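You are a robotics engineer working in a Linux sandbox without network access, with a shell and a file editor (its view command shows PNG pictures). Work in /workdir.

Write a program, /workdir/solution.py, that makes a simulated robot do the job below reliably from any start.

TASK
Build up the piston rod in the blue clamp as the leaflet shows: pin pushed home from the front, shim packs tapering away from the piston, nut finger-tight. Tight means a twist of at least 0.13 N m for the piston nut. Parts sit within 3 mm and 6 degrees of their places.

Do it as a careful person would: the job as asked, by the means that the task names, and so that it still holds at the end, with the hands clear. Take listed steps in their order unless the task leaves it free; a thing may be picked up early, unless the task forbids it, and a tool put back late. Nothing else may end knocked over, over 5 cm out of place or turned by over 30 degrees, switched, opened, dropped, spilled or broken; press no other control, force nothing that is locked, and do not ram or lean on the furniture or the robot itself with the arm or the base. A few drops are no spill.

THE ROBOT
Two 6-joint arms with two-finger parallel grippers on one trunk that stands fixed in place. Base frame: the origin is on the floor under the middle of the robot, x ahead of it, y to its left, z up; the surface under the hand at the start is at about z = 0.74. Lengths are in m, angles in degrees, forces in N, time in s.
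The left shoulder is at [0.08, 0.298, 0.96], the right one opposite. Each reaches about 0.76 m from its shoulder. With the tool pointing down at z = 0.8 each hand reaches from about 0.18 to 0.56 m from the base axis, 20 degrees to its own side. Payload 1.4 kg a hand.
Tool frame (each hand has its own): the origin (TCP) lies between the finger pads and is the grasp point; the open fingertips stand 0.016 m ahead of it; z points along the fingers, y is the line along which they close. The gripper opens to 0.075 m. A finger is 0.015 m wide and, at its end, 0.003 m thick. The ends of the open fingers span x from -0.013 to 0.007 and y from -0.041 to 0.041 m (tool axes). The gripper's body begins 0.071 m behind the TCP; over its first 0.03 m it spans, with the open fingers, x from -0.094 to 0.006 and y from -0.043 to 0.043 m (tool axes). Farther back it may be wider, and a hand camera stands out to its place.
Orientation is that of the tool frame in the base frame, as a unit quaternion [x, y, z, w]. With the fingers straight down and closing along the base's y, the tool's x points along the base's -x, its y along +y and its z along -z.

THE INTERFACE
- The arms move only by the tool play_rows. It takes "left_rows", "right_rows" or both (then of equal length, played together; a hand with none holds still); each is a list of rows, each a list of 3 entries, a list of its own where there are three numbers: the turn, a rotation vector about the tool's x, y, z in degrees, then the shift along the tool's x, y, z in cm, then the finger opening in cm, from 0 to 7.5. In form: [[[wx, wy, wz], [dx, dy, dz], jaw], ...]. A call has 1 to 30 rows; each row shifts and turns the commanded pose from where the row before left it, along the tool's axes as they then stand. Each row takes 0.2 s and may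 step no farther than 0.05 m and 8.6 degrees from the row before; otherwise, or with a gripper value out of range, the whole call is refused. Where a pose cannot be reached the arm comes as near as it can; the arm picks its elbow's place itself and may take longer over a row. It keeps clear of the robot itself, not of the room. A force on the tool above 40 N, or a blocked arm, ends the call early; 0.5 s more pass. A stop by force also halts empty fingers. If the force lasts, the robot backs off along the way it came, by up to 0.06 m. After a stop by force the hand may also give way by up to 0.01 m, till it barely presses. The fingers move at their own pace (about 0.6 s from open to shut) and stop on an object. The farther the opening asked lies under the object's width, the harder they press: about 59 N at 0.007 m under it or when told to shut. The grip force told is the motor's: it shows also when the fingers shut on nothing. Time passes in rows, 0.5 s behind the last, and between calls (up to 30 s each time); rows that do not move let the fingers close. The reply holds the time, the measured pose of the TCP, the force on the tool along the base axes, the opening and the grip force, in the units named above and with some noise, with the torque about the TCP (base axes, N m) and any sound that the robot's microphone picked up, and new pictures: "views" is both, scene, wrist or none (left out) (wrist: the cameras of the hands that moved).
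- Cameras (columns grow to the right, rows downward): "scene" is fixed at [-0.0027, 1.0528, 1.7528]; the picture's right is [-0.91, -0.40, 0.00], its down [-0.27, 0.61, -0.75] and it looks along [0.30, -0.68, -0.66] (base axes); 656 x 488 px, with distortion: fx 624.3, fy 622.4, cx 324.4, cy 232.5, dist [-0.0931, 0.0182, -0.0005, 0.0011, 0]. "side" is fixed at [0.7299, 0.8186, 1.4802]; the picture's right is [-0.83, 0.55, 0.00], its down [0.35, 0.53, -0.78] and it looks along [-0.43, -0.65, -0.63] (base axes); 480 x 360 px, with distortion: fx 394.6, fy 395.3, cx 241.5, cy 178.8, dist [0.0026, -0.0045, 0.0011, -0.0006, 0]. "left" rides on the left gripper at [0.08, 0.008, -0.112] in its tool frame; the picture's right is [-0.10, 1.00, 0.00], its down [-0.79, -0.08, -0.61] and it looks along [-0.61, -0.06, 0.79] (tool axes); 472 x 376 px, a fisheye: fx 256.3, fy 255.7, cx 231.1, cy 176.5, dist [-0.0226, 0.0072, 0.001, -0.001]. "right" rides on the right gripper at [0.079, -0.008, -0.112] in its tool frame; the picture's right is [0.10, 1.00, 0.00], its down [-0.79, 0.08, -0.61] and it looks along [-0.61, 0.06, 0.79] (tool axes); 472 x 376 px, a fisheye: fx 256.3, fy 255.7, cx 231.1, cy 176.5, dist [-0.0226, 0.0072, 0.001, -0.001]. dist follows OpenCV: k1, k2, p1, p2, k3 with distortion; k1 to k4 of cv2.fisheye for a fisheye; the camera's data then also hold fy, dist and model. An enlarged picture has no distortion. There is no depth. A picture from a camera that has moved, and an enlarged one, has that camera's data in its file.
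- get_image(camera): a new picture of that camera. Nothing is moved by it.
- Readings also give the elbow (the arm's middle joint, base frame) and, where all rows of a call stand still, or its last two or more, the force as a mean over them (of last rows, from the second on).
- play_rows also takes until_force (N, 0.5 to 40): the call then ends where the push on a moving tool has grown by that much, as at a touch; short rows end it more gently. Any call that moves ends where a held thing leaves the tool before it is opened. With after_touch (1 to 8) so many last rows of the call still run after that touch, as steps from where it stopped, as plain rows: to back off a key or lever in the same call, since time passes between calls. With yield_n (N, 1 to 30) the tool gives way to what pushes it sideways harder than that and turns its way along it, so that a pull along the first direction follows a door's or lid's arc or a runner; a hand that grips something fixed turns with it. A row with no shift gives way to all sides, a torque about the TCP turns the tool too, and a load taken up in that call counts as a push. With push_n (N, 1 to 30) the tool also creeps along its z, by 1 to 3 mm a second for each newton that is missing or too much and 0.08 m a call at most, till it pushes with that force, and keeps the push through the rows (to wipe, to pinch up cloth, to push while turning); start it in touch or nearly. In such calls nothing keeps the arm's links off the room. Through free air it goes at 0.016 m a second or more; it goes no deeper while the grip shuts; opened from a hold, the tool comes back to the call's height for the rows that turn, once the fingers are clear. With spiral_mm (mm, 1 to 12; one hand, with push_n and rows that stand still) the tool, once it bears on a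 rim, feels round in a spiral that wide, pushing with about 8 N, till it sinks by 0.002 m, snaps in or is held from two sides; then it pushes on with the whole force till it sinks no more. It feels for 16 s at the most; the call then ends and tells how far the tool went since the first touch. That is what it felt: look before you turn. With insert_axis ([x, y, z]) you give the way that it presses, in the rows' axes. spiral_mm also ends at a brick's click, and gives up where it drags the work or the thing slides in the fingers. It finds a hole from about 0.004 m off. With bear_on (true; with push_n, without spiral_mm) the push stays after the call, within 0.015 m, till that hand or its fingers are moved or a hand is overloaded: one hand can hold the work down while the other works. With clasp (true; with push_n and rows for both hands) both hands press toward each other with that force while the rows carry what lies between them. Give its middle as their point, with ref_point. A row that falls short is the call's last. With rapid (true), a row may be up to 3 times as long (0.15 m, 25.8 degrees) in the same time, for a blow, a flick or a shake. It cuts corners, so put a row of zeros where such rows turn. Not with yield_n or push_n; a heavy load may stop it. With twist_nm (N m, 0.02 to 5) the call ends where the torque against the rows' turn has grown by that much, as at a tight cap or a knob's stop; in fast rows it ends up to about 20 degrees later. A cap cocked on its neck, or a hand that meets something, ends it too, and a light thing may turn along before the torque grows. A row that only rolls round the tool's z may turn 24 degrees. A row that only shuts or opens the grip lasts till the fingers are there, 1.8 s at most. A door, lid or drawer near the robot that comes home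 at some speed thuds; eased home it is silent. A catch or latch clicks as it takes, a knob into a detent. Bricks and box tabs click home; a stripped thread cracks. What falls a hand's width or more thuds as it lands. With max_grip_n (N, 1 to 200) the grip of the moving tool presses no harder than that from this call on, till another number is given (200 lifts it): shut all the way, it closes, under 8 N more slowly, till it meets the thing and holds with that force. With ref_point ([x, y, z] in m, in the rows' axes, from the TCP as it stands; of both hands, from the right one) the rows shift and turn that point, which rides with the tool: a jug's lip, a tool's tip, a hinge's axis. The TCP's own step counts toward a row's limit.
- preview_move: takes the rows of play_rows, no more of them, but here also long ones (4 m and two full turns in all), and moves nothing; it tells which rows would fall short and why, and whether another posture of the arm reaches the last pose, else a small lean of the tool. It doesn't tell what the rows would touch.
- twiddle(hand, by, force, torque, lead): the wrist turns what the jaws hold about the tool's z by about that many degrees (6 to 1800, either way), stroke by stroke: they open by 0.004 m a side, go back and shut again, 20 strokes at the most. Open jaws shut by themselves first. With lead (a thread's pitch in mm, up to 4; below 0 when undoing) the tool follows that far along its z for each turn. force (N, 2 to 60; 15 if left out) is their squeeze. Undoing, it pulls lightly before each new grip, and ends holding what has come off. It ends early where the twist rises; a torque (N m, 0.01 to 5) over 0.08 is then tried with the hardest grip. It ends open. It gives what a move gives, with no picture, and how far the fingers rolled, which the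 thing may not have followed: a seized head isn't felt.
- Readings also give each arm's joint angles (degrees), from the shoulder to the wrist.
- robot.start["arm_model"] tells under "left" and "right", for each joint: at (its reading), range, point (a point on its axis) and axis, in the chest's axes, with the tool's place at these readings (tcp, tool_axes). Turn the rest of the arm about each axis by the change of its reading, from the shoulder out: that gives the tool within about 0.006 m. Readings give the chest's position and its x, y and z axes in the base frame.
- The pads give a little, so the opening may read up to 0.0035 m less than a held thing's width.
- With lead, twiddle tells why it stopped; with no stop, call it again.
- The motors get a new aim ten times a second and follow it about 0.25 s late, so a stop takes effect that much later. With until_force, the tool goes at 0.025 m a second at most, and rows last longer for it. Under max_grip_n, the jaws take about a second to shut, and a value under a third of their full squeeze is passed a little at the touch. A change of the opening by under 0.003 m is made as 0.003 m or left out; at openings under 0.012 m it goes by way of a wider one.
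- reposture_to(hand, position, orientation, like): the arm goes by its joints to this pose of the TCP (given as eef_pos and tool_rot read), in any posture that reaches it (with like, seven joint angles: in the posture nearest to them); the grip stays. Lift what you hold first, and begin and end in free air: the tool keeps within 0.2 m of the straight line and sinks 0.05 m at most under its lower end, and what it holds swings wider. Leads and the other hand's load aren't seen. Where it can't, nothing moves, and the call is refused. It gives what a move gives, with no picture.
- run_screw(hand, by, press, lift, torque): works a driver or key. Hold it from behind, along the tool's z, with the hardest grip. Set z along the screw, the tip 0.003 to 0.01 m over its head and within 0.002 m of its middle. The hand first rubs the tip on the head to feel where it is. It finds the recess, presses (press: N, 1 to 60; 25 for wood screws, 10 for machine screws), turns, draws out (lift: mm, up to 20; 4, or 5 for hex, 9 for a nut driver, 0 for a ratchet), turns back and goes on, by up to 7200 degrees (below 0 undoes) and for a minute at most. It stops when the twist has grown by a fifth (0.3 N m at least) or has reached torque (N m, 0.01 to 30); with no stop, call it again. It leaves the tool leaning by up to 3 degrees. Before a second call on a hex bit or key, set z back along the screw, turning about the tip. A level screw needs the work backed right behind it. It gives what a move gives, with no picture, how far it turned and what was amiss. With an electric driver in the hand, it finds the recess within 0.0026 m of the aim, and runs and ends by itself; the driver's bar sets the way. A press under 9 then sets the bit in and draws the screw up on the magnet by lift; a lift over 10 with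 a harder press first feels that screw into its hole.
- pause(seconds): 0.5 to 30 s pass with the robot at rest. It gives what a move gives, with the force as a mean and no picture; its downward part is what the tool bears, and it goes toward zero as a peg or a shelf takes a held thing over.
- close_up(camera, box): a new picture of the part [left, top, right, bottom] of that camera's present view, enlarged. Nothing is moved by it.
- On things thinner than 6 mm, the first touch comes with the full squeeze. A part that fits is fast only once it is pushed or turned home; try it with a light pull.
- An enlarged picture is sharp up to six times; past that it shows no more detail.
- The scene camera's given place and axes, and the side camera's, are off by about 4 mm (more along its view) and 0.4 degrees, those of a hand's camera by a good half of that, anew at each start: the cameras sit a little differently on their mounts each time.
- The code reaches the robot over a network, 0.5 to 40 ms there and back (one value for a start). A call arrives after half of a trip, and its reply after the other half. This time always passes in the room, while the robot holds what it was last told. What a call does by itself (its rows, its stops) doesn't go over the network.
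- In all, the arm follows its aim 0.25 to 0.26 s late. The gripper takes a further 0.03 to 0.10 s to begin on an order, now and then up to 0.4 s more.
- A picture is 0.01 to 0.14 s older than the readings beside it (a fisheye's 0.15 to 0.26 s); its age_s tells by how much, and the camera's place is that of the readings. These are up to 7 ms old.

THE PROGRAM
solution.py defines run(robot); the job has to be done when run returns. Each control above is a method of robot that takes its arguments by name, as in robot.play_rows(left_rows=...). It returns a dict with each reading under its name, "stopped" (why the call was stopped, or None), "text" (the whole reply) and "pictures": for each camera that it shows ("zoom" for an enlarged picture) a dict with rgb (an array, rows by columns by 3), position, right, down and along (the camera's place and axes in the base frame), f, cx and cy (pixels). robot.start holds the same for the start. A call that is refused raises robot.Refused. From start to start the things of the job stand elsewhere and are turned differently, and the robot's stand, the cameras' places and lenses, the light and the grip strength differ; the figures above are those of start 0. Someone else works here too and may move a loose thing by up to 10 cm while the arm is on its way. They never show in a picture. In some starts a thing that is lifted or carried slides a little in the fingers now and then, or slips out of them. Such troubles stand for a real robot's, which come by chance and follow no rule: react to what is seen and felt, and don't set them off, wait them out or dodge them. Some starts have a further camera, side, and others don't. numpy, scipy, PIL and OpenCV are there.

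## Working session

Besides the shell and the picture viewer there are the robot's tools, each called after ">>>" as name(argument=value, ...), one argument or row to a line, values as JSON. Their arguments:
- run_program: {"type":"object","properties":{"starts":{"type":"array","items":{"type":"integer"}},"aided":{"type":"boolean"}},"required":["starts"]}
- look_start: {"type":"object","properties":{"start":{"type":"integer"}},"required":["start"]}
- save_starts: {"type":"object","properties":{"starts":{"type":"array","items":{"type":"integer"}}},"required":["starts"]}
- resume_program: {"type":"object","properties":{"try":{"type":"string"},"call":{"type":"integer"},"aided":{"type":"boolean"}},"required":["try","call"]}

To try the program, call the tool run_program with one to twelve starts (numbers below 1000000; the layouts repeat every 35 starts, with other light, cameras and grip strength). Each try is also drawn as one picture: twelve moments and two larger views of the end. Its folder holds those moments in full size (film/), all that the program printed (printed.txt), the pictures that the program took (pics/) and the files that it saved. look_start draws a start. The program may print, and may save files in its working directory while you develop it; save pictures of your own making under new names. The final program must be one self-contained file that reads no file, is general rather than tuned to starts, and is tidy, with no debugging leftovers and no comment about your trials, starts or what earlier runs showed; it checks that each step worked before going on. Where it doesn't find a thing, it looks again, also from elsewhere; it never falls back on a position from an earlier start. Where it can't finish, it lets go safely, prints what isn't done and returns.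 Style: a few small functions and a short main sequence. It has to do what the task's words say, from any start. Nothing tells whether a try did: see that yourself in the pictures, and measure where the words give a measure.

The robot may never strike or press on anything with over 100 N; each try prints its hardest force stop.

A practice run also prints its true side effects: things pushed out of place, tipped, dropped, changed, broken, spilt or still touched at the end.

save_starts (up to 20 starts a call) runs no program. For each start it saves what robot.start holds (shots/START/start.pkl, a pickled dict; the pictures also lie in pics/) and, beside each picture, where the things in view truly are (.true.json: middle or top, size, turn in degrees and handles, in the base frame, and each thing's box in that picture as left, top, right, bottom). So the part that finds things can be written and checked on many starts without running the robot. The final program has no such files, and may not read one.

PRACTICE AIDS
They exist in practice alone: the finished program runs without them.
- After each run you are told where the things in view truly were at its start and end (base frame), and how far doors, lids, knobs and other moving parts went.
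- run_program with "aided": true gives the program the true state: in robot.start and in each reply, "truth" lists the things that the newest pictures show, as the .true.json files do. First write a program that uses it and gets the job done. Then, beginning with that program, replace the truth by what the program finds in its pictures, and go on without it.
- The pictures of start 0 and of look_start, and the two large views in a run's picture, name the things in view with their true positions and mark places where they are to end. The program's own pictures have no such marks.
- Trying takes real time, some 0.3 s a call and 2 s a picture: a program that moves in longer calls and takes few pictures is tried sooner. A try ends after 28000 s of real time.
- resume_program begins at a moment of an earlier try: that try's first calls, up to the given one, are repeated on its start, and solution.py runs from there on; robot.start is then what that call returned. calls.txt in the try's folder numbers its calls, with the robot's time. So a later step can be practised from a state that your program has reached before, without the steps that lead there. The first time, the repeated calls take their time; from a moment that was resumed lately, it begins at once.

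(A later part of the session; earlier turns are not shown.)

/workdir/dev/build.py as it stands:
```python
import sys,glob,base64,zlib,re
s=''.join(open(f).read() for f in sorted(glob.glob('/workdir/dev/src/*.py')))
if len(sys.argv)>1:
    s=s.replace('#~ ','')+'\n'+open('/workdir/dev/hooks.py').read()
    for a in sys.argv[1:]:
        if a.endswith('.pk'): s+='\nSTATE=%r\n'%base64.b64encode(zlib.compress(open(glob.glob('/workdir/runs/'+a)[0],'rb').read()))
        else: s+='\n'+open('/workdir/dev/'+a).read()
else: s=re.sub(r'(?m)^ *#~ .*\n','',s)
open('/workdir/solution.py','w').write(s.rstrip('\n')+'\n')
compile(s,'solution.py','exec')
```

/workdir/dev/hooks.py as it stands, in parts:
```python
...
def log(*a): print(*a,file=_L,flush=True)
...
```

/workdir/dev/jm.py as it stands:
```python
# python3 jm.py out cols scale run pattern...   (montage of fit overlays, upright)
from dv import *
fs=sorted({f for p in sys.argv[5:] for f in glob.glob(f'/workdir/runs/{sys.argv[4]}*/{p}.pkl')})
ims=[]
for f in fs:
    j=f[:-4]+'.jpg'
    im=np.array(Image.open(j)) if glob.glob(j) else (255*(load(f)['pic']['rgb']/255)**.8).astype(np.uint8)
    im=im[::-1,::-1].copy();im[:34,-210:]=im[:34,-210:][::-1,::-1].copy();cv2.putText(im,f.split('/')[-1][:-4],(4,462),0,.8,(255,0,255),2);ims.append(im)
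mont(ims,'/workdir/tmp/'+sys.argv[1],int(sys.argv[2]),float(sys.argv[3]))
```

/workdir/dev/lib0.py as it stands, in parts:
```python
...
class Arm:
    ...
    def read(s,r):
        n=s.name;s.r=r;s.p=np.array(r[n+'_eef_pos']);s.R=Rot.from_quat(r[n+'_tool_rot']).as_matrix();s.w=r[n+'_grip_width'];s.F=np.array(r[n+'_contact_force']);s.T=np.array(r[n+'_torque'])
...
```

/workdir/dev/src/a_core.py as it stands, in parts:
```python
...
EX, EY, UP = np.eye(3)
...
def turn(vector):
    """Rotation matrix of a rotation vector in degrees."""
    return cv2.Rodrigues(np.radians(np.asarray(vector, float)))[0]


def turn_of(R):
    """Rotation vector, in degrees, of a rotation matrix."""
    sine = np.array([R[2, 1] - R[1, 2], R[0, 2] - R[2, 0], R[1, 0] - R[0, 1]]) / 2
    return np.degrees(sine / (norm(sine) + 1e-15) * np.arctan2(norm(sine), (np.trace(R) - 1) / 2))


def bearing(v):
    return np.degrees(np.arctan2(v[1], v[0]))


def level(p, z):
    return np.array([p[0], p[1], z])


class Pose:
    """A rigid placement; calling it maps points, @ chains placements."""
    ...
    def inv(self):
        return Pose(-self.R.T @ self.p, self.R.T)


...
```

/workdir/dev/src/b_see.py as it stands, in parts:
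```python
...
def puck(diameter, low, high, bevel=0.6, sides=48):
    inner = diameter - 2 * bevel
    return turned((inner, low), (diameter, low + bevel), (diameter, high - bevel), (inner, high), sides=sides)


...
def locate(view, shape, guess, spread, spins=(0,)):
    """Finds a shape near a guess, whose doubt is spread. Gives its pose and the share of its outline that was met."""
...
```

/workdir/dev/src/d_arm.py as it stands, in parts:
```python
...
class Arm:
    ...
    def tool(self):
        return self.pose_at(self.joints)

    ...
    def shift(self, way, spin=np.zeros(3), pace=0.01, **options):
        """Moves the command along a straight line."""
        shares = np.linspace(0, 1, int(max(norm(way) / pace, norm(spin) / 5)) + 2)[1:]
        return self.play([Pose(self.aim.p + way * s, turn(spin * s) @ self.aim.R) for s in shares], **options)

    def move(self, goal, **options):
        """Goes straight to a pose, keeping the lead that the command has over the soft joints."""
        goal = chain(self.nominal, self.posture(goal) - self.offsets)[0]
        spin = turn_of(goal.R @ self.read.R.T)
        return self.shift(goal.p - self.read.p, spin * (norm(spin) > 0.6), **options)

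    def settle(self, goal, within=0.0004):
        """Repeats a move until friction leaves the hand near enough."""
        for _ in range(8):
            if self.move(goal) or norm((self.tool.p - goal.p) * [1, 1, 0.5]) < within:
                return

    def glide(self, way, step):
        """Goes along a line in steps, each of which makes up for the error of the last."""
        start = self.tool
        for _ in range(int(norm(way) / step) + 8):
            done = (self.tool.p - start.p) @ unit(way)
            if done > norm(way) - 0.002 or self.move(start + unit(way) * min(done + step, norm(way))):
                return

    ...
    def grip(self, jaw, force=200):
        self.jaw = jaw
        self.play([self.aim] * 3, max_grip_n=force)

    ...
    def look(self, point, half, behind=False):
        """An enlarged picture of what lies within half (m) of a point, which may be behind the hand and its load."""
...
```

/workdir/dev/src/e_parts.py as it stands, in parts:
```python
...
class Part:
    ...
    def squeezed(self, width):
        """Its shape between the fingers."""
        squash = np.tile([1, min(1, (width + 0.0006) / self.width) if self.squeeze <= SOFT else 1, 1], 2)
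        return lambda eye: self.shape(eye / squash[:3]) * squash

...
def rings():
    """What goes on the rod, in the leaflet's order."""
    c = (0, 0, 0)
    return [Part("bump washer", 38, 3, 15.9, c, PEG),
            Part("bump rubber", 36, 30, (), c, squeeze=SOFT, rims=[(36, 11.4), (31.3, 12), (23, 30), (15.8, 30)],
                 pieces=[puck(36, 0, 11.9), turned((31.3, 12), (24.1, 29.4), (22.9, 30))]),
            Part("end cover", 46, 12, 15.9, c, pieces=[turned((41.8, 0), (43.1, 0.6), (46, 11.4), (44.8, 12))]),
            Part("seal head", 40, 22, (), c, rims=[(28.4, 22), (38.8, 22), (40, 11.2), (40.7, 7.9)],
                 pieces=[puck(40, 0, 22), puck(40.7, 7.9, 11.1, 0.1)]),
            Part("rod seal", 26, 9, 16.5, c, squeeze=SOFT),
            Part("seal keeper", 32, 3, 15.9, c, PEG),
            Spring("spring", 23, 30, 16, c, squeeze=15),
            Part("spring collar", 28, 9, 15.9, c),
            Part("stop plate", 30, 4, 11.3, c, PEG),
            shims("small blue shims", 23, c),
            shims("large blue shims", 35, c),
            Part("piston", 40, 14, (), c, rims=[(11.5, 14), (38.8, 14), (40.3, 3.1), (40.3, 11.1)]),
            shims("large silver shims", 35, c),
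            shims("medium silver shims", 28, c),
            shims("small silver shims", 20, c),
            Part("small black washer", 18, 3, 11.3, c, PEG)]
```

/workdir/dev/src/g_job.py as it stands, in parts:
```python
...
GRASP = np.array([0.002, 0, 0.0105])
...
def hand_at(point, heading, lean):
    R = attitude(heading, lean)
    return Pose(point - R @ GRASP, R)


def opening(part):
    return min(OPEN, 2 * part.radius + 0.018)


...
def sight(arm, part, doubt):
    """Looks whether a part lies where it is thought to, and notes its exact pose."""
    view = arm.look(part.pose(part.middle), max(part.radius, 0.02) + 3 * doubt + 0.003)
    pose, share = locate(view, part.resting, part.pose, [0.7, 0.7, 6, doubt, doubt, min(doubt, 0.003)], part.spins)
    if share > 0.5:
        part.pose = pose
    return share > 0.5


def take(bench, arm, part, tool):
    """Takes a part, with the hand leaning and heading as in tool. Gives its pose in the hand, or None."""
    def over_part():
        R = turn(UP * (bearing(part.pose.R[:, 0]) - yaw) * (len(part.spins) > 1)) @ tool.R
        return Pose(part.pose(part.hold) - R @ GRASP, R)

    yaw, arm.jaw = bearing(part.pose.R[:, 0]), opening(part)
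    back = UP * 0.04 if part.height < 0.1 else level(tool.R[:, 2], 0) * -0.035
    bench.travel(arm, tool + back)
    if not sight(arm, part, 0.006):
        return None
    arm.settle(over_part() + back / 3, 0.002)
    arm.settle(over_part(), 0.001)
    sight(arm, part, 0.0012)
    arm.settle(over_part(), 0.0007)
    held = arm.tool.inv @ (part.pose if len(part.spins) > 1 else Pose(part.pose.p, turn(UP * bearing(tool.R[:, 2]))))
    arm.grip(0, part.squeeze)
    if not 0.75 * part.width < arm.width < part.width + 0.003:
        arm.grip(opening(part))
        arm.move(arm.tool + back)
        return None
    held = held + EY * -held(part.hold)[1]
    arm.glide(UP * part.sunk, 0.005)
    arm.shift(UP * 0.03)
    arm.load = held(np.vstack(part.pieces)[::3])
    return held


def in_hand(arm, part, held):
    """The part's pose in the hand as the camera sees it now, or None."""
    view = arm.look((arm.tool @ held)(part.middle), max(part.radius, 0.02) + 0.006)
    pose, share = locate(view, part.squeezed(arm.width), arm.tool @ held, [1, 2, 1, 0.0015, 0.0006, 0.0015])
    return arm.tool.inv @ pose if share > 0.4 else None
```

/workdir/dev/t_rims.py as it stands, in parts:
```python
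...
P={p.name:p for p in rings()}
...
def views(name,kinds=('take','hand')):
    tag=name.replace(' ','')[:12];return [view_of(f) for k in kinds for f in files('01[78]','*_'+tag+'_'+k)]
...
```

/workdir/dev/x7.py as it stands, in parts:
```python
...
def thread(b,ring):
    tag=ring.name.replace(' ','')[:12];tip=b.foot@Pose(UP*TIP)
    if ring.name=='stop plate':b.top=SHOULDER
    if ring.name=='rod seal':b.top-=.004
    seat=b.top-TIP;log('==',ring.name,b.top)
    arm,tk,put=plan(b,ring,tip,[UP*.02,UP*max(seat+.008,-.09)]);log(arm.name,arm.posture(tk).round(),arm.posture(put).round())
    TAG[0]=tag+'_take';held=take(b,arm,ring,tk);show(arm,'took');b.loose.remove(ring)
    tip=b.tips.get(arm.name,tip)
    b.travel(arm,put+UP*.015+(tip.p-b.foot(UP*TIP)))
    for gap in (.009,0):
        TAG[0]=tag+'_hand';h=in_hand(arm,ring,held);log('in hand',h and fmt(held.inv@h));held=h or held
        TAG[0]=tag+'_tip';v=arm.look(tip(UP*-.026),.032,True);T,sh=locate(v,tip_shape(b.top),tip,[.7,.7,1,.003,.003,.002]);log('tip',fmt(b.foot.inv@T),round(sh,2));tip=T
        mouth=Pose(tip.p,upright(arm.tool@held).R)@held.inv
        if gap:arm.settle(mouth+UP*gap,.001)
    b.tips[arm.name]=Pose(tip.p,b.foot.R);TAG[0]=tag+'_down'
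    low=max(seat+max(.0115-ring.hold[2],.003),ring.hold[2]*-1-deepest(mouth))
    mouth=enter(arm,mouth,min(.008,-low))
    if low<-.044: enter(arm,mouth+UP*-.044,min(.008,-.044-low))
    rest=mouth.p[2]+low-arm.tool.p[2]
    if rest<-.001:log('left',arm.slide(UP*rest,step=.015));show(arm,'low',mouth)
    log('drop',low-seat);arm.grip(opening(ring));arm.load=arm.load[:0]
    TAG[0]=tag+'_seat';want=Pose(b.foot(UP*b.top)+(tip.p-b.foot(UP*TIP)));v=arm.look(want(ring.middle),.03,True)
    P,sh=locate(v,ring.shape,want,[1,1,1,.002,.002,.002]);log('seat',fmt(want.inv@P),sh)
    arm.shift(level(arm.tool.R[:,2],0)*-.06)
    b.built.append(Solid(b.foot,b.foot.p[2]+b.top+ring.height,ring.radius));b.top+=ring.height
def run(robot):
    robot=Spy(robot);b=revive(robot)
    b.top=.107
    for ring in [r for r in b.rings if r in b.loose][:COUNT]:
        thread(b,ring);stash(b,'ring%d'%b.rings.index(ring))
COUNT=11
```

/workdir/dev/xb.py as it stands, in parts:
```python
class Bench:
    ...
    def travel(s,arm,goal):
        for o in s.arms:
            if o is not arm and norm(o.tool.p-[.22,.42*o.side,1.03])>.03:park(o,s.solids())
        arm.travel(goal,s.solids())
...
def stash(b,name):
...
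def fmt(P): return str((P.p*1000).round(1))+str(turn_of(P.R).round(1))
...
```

```bash
cd /workdir; grep -E "^#(42[2-8]|68[4-9]|69[01]) " runs/018*/verbose.txt | cut -c1-130; cd dev; python3 - <<'E'
from t_rims import *
for name,part in P.items():
    vs=views(name);out=[]
    for v in vs[1:]:
        w=v.d['w'];hand=w<part.width+.003;base=part.squeezed(w) if hand else part.shape
        g=Pose(v.d['point']-part.middle,turn(UP*bearing(v.tool.R[:,2])))
        def sh(e):
            o=base(e);return o[abs(o[:,1])<w/2-.0002] if name!='spring' else o
        p,s=locate(v,sh,g,[1,1,20 if name=='spring' else 1,.004,.004,.002],part.spins)
        F=Pose(v.tool(GRASP),g.R);out.append('%s %.2f n%.1f'%((F.inv(p(part.middle*0))*1e3).round(1),s,turn_of(g.R.T@p.R)[1] if name!='spring' else 0))
    print(name[:12].ljust(12),' | '.join(out))
E
```

```text
#424 r sealkeeper_take cmd [ 0.1 -0.4 -0.8] went [ 0.2 -0.3 -0.6] lead [-2.1 -1.6 -1. ] F [-0.1  1.   1.3] w 0.05 0.1 T [-0.04, 0.
#425 r sealkeeper_take cmd [0. 0. 0.] went [-1.1 -0.1 -1.6] lead [-1.  -1.5  0.6] F [ 0.9 -0.1 -0.7] w 0.0308 21.5 T [-0.01, 0.01,
#426 r sealkeeper_take cmd [-0. -0.  5.] went [-0.8  0.2  3. ] lead [-0.2 -1.7  2.6] F [-0.4  0.1 -0.9] w 0.0308 22.0 T [-0.01, -0
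#427 r sealkeeper_take cmd [ 0.8 -0.2  2.9] went [ 0.4 -1.   2.8] lead [ 0.2 -0.9  2.8] F [ 0.   0.4 -0.8] w 0.0308 21.9 T [-0.03,
#428 r sealkeeper_take cmd [ 0.  0. 30.] went [-0.2 -0.3 30.5] lead [ 0.4 -0.6  2.3] F [-0.5  0.6 -1. ] w 0.0308 21.5 T [-0.03, -0
#686 l smallblueshi_take cmd [-0.6 -0.5  1.1] went [-0.5 -0.6  0.8] lead [ 0.3  8.6 -0.5] F [ 3.2 -2.8 -0.4] w 0.0412 0.0 T [0.02,
#687 l smallblueshi_take cmd [0. 0. 0.] went [-0.1  1.1 -1.2] lead [0.4 7.5 0.7] F [-1.1 -0.6  0.2] w 0.022 21.4 T [-0.03, 0.02, 0
#688 l smallblueshi_take cmd [-0.  0.  5.] went [-0.1  0.8  1.1] lead [0.5 6.7 4.6] F [ 2.1 -2.7 -0.8] w 0.022 21.2 T [0.04, -0.02
#689 l smallblueshi_take cmd [ 0.1 -0.8  4.9] went [-1.2 -1.   1. ] lead [1.8 6.9 8.5] F [ 0.8 -0.1 -0.3] w 0.022 21.0 T [-0.01, 0
#690 l smallblueshi_take cmd [1.3 0.2 3.9] went [ 2.3 -0.8  8. ] lead [0.8 7.9 4.4] F [-2.5  1.5 -0.3] w 0.022 20.5 T [-0.03, -0.0
#691 l smallblueshi_take cmd [ 0.  0. 30.] went [-0.6  1.2 25.4] lead [1.4 6.7 9. ] F [-1.5  0.4  0.2] w 0.022 21.1 T [-0.02, 0.01
bump washer  [-0.3 -1.7 -1.3] 0.91 n-0.5 | [ 0.3 -0.  -3.1] 0.95 n-0.4 | [ 0.3  0.  -3.1] 0.96 n0.1
bump rubber  [  0.1   0.9 -11.2] 0.87 n-0.6 | [ -0.6   0.  -12.2] 0.87 n-0.3 | [ -0.5  -0.1 -12.3] 0.87 n0.2
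end cover    [-4.1 -0.3 -8.7] 0.91 n-0.2 | [-1.6 -0.1 -8.7] 0.98 n0.8 | [-1.6 -0.  -8.6] 0.95 n0.1
seal head    [  3.9   2.4 -14.2] 0.69 n-0.3 | [  5.4   0.2 -10.1] 0.73 n0.4 | [  6.7  -0.1 -10.2] 0.74 n-0.5
rod seal     [ 0.3  0.6 -9.5] 0.83 n-0.5 | [ -0.3  -0.1 -10.2] 0.87 n0.2 | [ -0.3  -0.1 -10.1] 0.88 n-0.4
seal keeper  [-0.4 -0.4 -3.8] 1.00 n-0.1 | [ 0.5  0.1 -1.1] 0.93 n-0.2 | [ 0.7  0.1 -1.2] 0.95 n-0.3
spring       [-6.8  0.6 -9.8] 0.82 n0.0 | [-7.6 -0.2 -9.5] 0.76 n0.0 | [-7.3 -0.2 -9.6] 0.74 n0.0
spring colla [  0.1  -1.1 -10.4] 0.89 n-0.3 | [-0.5  0.1 -9.7] 0.93 n-0.3 | [-0.5 -0.1 -9.7] 0.96 n0.2
stop plate   [ 0.  -0.9 -3.2] 0.99 n-0.1 | [-2.1  0.  -4.4] 1.00 n0.1 | [-1.9  0.  -4.4] 1.00 n0.1
small blue s [-0.5 -0.8 -1.7] 0.87 n-0.7 | [-0.2 -0.  -1. ] 0.93 n-0.9 | [ 0.1 -0.1 -1.1] 0.96 n-0.8
large blue s [-0.5 -0.3 -2.1] 0.96 n-0.1 | [-1.  -0.  -1.9] 0.91 n-0.3 | [-0.5  0.  -2.1] 0.90 n-0.4
piston       [  2.   -0.4 -10.2] 0.70 n0.1 | [  2.1   0.2 -11.3] 0.90 n1.7 | [  2.5   0.  -11.3] 0.94 n-0.1
large silver [-0.8  0.3 -2.9] 0.94 n-0.4 | [-1.   0.  -2.5] 1.00 n0.0 | [-0.7  0.  -2.6] 1.00 n-0.3
medium silve [-8.4 -1.1  1. ] 0.92 n-1.2 | [-8.9 -0.4 -2.8] 0.88 n-1.0 | [-9.2 -0.2 -3.2] 0.96 n-2.8
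small silver 
small black  
```

```bash
cd /workdir/dev
python3 - <<'E'
s=open('src/e_parts.py').read()
s=s.replace("(28.4, 22), (38.8, 22), (40, 11.2), (40.7, 7.9)","(28.6, 22), (38.8, 22), (40, 11.45), (40.7, 8.1)").replace("puck(40.7, 7.9, 11.1, 0.1)","puck(40.7, 8.1, 11.4, 0.1)").replace("(41.8, 0), (43.1, 0.6)","(41.8, 0), (43, 0.6)")
open('src/e_parts.py','w').write(s)
s=open('src/g_job.py').read()
a=s.index("def take(")
s=s[:a]+'''def take(bench, arm, part, tool):
    """Takes a part, with the hand leaning and heading as in tool. Gives its pose in the hand, or None."""
    def over_part():
        R = turn(UP * (bearing(part.pose.R[:, 0]) - yaw) * part.keyed) @ tool.R
        return Pose(part.pose(part.hold) - R @ GRASP, R)

    if len(part.spins) == 1:
        part.pose = Pose(part.pose.p, turn(UP * bearing(tool.R[:, 2])))
    yaw, arm.jaw = bearing(part.pose.R[:, 0]), opening(part)
    back = UP * 0.04 if part.height < 0.1 else level(tool.R[:, 2], 0) * -0.035
    bench.travel(arm, tool + back)
    if not sight(arm, part, 0.006):
        return None
    arm.settle(over_part() + back / 3, 0.002)
    arm.settle(over_part(), 0.001)
    sight(arm, part, 0.0012)
    arm.settle(over_part(), 0.0007)
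    arm.grip(0, part.squeeze)
    if not 0.75 * part.width < arm.width < part.width + 0.003:
        arm.grip(opening(part))
        arm.move(arm.tool + back)
        return None
    held = arm.tool.inv @ part.pose
    held = held + EY * -held(part.hold)[1]
    arm.glide(UP * part.sunk, 0.005)
    arm.shift(UP * 0.03)
    arm.load = held(np.vstack(part.pieces)[::3])
    return held


def in_hand(arm, part, held):
    """The part's pose in the hand as the camera sees it now, or None."""
    def beside_pads(eye):
        outline = part.squeezed(arm.width)(eye)
        x, y, z = (held(outline[:, :3]) - GRASP).T
        return outline[(abs(y) < arm.width / 2 - 0.0002) | (np.hypot(x, z) > 0.025)]

    view = arm.look((arm.tool @ held)(part.middle), max(part.radius, 0.015) + 0.006)
    pose, share = locate(view, beside_pads, arm.tool @ held, [1.5, 1.5, 3, 0.0012, 0.0012, 0.0012])
    #~ log('in hand',fmt(held.inv@arm.tool.inv@pose),round(share,2))
    return arm.tool.inv @ pose if share > 0.4 else None


'''
s=s.replace("[0.7, 0.7, 6, doubt, doubt, min(doubt, 0.003)], part.spins)\n","[0.7, 0.7, 8, doubt, doubt, min(doubt, 0.003)], part.spins)\n    #~ log('sight',fmt(part.pose.inv@pose),round(share,2))\n")
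open('src/g_job.py','w').write(s)
s=open('x7.py').read()
s=s.replace(";log('in hand',h and fmt(held.inv@h))","").replace("    b.top=.107\n","").replace("COUNT=11","""    nut=b.nut;TAG[0]='nut';arm=b.arms[0];arm.jaw=.04
    for h in (-20,20):
        b.travel(arm,hand_at(nut.pose(UP*.05),h,45));arm.look(nut.pose(nut.middle),.02);arm.settle(hand_at(nut.pose(UP*.016),h,45),.002);arm.look(nut.pose(nut.middle),.016);arm.shift(UP*.04)
    stash(b,'rings')
COUNT=11""")
open('x7.py','w').write(s)
E
python3 build.py xc.py xb.py '018*/state_ring12.pk' x7.py
```

```text
(no output)
```

>>> resume_program(
  try="018_start0",
  call=851,
)

```text
start 0: the program crashed; ended at 941 s after 65 calls; force stops 0; side effects: none; picture: runs/019_start0/film.png
truly, at the start (base frame, m): eyed piston rod middle [0.516, 0.453, 0.852], turned -101.0 degrees; clamp pin middle [0.497, 0.355, 0.772], turned -101.0 degrees; bump washer middle [0.486, -0.106, 0.763], turned -54.0 degrees; bump rubber middle [0.287, 0.233, 0.755], turned -47.0 degrees; end cover middle [0.366, 0.159, 0.746], turned 50.0 degrees; seal head middle [0.673, 0.283, 0.751], turned 22.0 degrees; rod seal middle [0.314, 0.071, 0.744], turned -46.0 degrees; seal keeper middle [0.411, -0.249, 0.763], turned -54.0 degrees; top-out spring middle [0.327, 0.471, 0.755], turned 113.0 degrees; spring collar middle [0.311, 0.351, 0.744], turned -98.0 degrees; stop plate middle [0.512, -0.265, 0.764], turned -54.0 degrees; small shim pack middle [0.528, -0.164, 0.763], turned -54.0 degrees; large shim pack middle [0.454, -0.307, 0.763], turned -54.0 degrees; banded piston middle [0.388, 0.3, 0.747], turned 71.0 degrees; large shim pack middle [0.47, -0.206, 0.763], turned -54.0 degrees; medium shim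 pack middle [0.369, -0.19, 0.763], turned -54.0 degrees
truly, at the end (base frame, m): eyed piston rod middle [0.48, 0.08, 0.876], turned -90.0 degrees; clamp pin middle [0.468, 0.08, 0.788], turned -90.0 degrees; bump washer middle [0.48, 0.08, 0.811], turned -40.0 degrees; bump rubber middle [0.48, 0.08, 0.828], turned -72.0 degrees; end cover middle [0.48, 0.08, 0.849], turned 48.0 degrees; seal head middle [0.48, 0.08, 0.866], turned 8.0 degrees; rod seal middle [0.48, 0.08, 0.877], turned -31.0 degrees; seal keeper middle [0.48, 0.08, 0.883], turned -40.0 degrees; top-out spring middle [0.48, 0.079, 0.899], turned 45.0 degrees; spring collar middle [0.48, 0.08, 0.919], turned -177.0 degrees; stop plate middle [0.48, 0.08, 0.936], turned -16.0 degrees; small shim pack middle [0.48, 0.08, 0.939], turned -36.0 degrees; large shim pack middle [0.48, 0.08, 0.941], turned -12.0 degrees; banded piston middle [0.48, 0.08, 0.949], turned 44.0 degrees; large shim pack middle [0.48, 0.08, 0.957], turned -35.0 degrees; medium shim pack middle [0.48, 0.08, 0.959], turned -23.0 degrees
Traceback (most recent call last):
  File "solution.py", line 1063, in run
    thread(b,ring);stash(b,'ring%d'%b.rings.index(ring))
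    ~~~~~~^^^^^^^^
  File "solution.py", line 1045, in thread
    TAG[0]=tag+'_hand';h=in_hand(arm,ring,held);held=h or held
                         ~~~~~~~^^^^^^^^^^^^^^^
  File "solution.py", line 869, in in_hand
    view = arm.look((arm.tool @ held)(part.middle), max(part.radius, 0.015) + 0.006)
                     ~~~~~~~~~^~~~~~
  File "solution.py", line 53, in __matmul__
    return Pose(self(other.p), self.R @ other.R)
                     ^^^^^^^
AttributeError: 'NoneType' object has no attribute 'p'
```

```bash
cd /workdir; cat > dev/lg.sh <<'E'
cat /workdir/runs/$1*/log.txt | sed -e 's/ t [0-9.]* p \[[^]]*\]//' -e 's/ rot .* w / w /' -e 's/  */ /g' | cut -c1-${2:-110}
E
sh dev/lg.sh 019 | grep -v hover; cd dev;  python3 jm.py a.jpg 6 .46 019 '*small*take' '*small*hand' '*small*seat' '*nut'
```

```text
== medium silver shims 0.18300000000000002
left [-57. 52. 87. -4. 0. -0.] [-27. 12. 98. 25. -0. -0.]
sight [3.9 6.1 3.5][-0.4 -0.9 0.5] 0.91
sight [-0.5 -1. 0. ][-0.1 -0.3 -0.6] 0.89
#874 took left F [-0.9 0. -2.3] T [-0.02, -0.03, 0.0] w 0.027 22.0
in hand [0.8 0.1 0.2][ 0. 0.1 -0.6] 0.8
tip [ 2.6 1.9 203.5][ 0.1 -0.2 0. ] 0.95
in hand [ 0.4 -0.1 -0.1][-0.1 -0.1 0.1] 0.85
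tip [ 2. 2.3 203.5][ 0.1 -0.2 0. ] 0.96
#894 slid 0 0 left err [ 1.3 -0.4 -8.4] w 0.027 22.4
left -0.00016953148391507522
#895 low left err [ 1.4 0.1 -11.7] w 0.027 21.8
drop 0.0085
seat [ 0.4 0.2 -0.3][-0.1 -0.3 0. ] 0.7375400636240523
STASH ring13 call 899
== small silver shims 0.18500000000000003
right [ 9. 44. 104. -13. -0. 0.] [42. 38. 60. 36. -0. 0.]
sight [-5.1 0.3 0.5][-0.1 -0.1 1.7] 0.83
sight [-0.8 -0.3 -2.2][-0.3 -0.6 -3.8] 0.79
#915 took right F [ 0.8 0.5 -1.1] T [0.06, -0.03, 0.01] w 0.038 0.1
```

View /workdir/tmp/a.jpg

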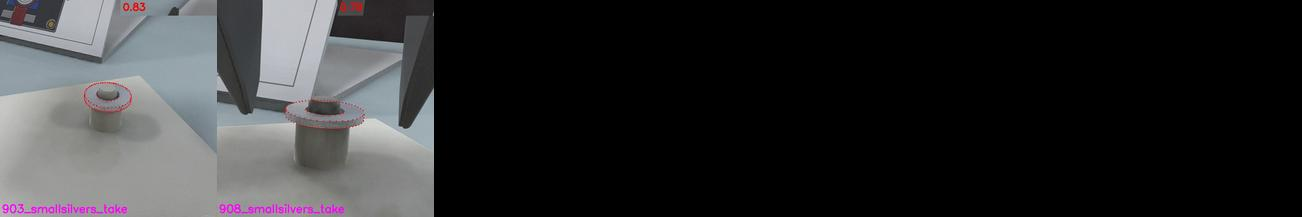

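```bash
cd /workdir; tail -9 runs/019*/verbose.txt | cut -c1-150
```

```text
#906 r smallsilvers_take cmd [  0.    0.2 -11.9] went [  0.5  -0.2 -11.1] lead [-3.8  0.1 -5.1] F [ 0.2 -0.2  1.1] w 0.0378 0.1 T [0.01, 0.05, -0.03]
#909 r smallsilvers_take cmd [-1.1 -0.1 -3.1] went [-2.  -0.1 -3.2] lead [-2.8 -0.1 -5.1] F [-0.6 -1.1 -1.1] w 0.0378 0.1 T [0.04, 0.02, 0.03]
#910 r smallsilvers_take cmd [ 0.9 -0.   0.1] went [-0.4  0.2 -1.5] lead [-1.5 -0.3 -3.5] F [ 0.1 -0.5  1. ] w 0.0378 0.2 T [0.02, 0.0, 0.04]
#911 r smallsilvers_take cmd [ 1.3 -0.2  1.6] went [ 0.7 -0.2  1. ] lead [-0.8 -0.3 -2.8] F [-1.2  0.2 -0.9] w 0.0378 0.1 T [-0.02, -0.04, 0.0]
#912 r smallsilvers_take cmd [ 0.6 -0.   0.6] went [ 1.1 -0.2  0.8] lead [-1.3 -0.1 -3. ] F [-1.5 -0.1  0.4] w 0.0378 0.0 T [0.0, -0.02, -0.02]
#913 r smallsilvers_take cmd [0. 0. 0.] went [1.9 0.4 2. ] lead [-3.2 -0.5 -5. ] F [-0.3 -0.1 -0.5] w 0.0 27.6 T [0.02, 0.0, -0.03]
#914 r smallsilvers_take cmd [0. 0. 0.] went [ 0.   0.  -0.1] lead [-3.2 -0.5 -4.9] F [0.2 1.  0. ] w 0.038 0.0 T [0.03, 0.05, -0.04]
#915 r smallsilvers_take cmd [-0.1 -0.  39.8] went [-2.2  0.1 34.4] lead [-1.1 -0.7  0.6] F [ 0.8  0.5 -1.1] w 0.038 0.1 T [0.06, -0.03, 0.01]
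#916 r smallsilvers_take cmd [-76.2 294.6 194.2] went [-77.3 294.7 196.8] lead [-0.  -0.7 -2. ] F [-0.3 -0.4 -0.5] w 0.038 0.1 T [0.01, 0.07, 0.0]
```

```bash
cd /workdir; wc -l dev/src/* dev/*.py; ls runs
```

```text
   105 dev/src/a_core.py
   231 dev/src/b_see.py
    73 dev/src/c_shapes.py
   241 dev/src/d_arm.py
   122 dev/src/e_parts.py
   102 dev/src/g_job.py
    10 dev/build.py
    54 dev/bund.py
    14 dev/cal1.py
    20 dev/cal2.py
    40 dev/dv.py
    29 dev/e1.py
    38 dev/e2.py
    49 dev/e3.py
    35 dev/feas.py
    22 dev/fitc.py
    17 dev/grip.py
    39 dev/hooks.py
     9 dev/jm.py
    37 dev/kin.py
    23 dev/lay.py
    82 dev/lib0.py
    14 dev/mont.py
    12 dev/ortho.py
     7 dev/pk.py
    13 dev/t_bench.py
    30 dev/t_cal.py
    18 dev/t_dims.py
    21 dev/t_prof.py
    19 dev/t_rims.py
    22 dev/t_rod.py
    20 dev/t_rod2.py
     9 dev/t_show.py
    13 dev/t_spring.py
    34 dev/t_tips.py
     7 dev/truth.py
    34 dev/x1.py
    19 dev/x2.py
    28 dev/x3.py
    16 dev/x4.py
    16 dev/x5.py
    16 dev/x6.py
    46 dev/x7.py
    62 dev/xb.py
    41 dev/xc.py
  1909 total
003_start0
004_start0
005_start0
006_start0
007_start0
007_start1
007_start10
007_start16
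008_start0
008_start10
009_start10
010_start0
011_start0
012_start0
013_start0
014_start0
015_start0
016_start0
017_start0
018_start0
019_start0
```

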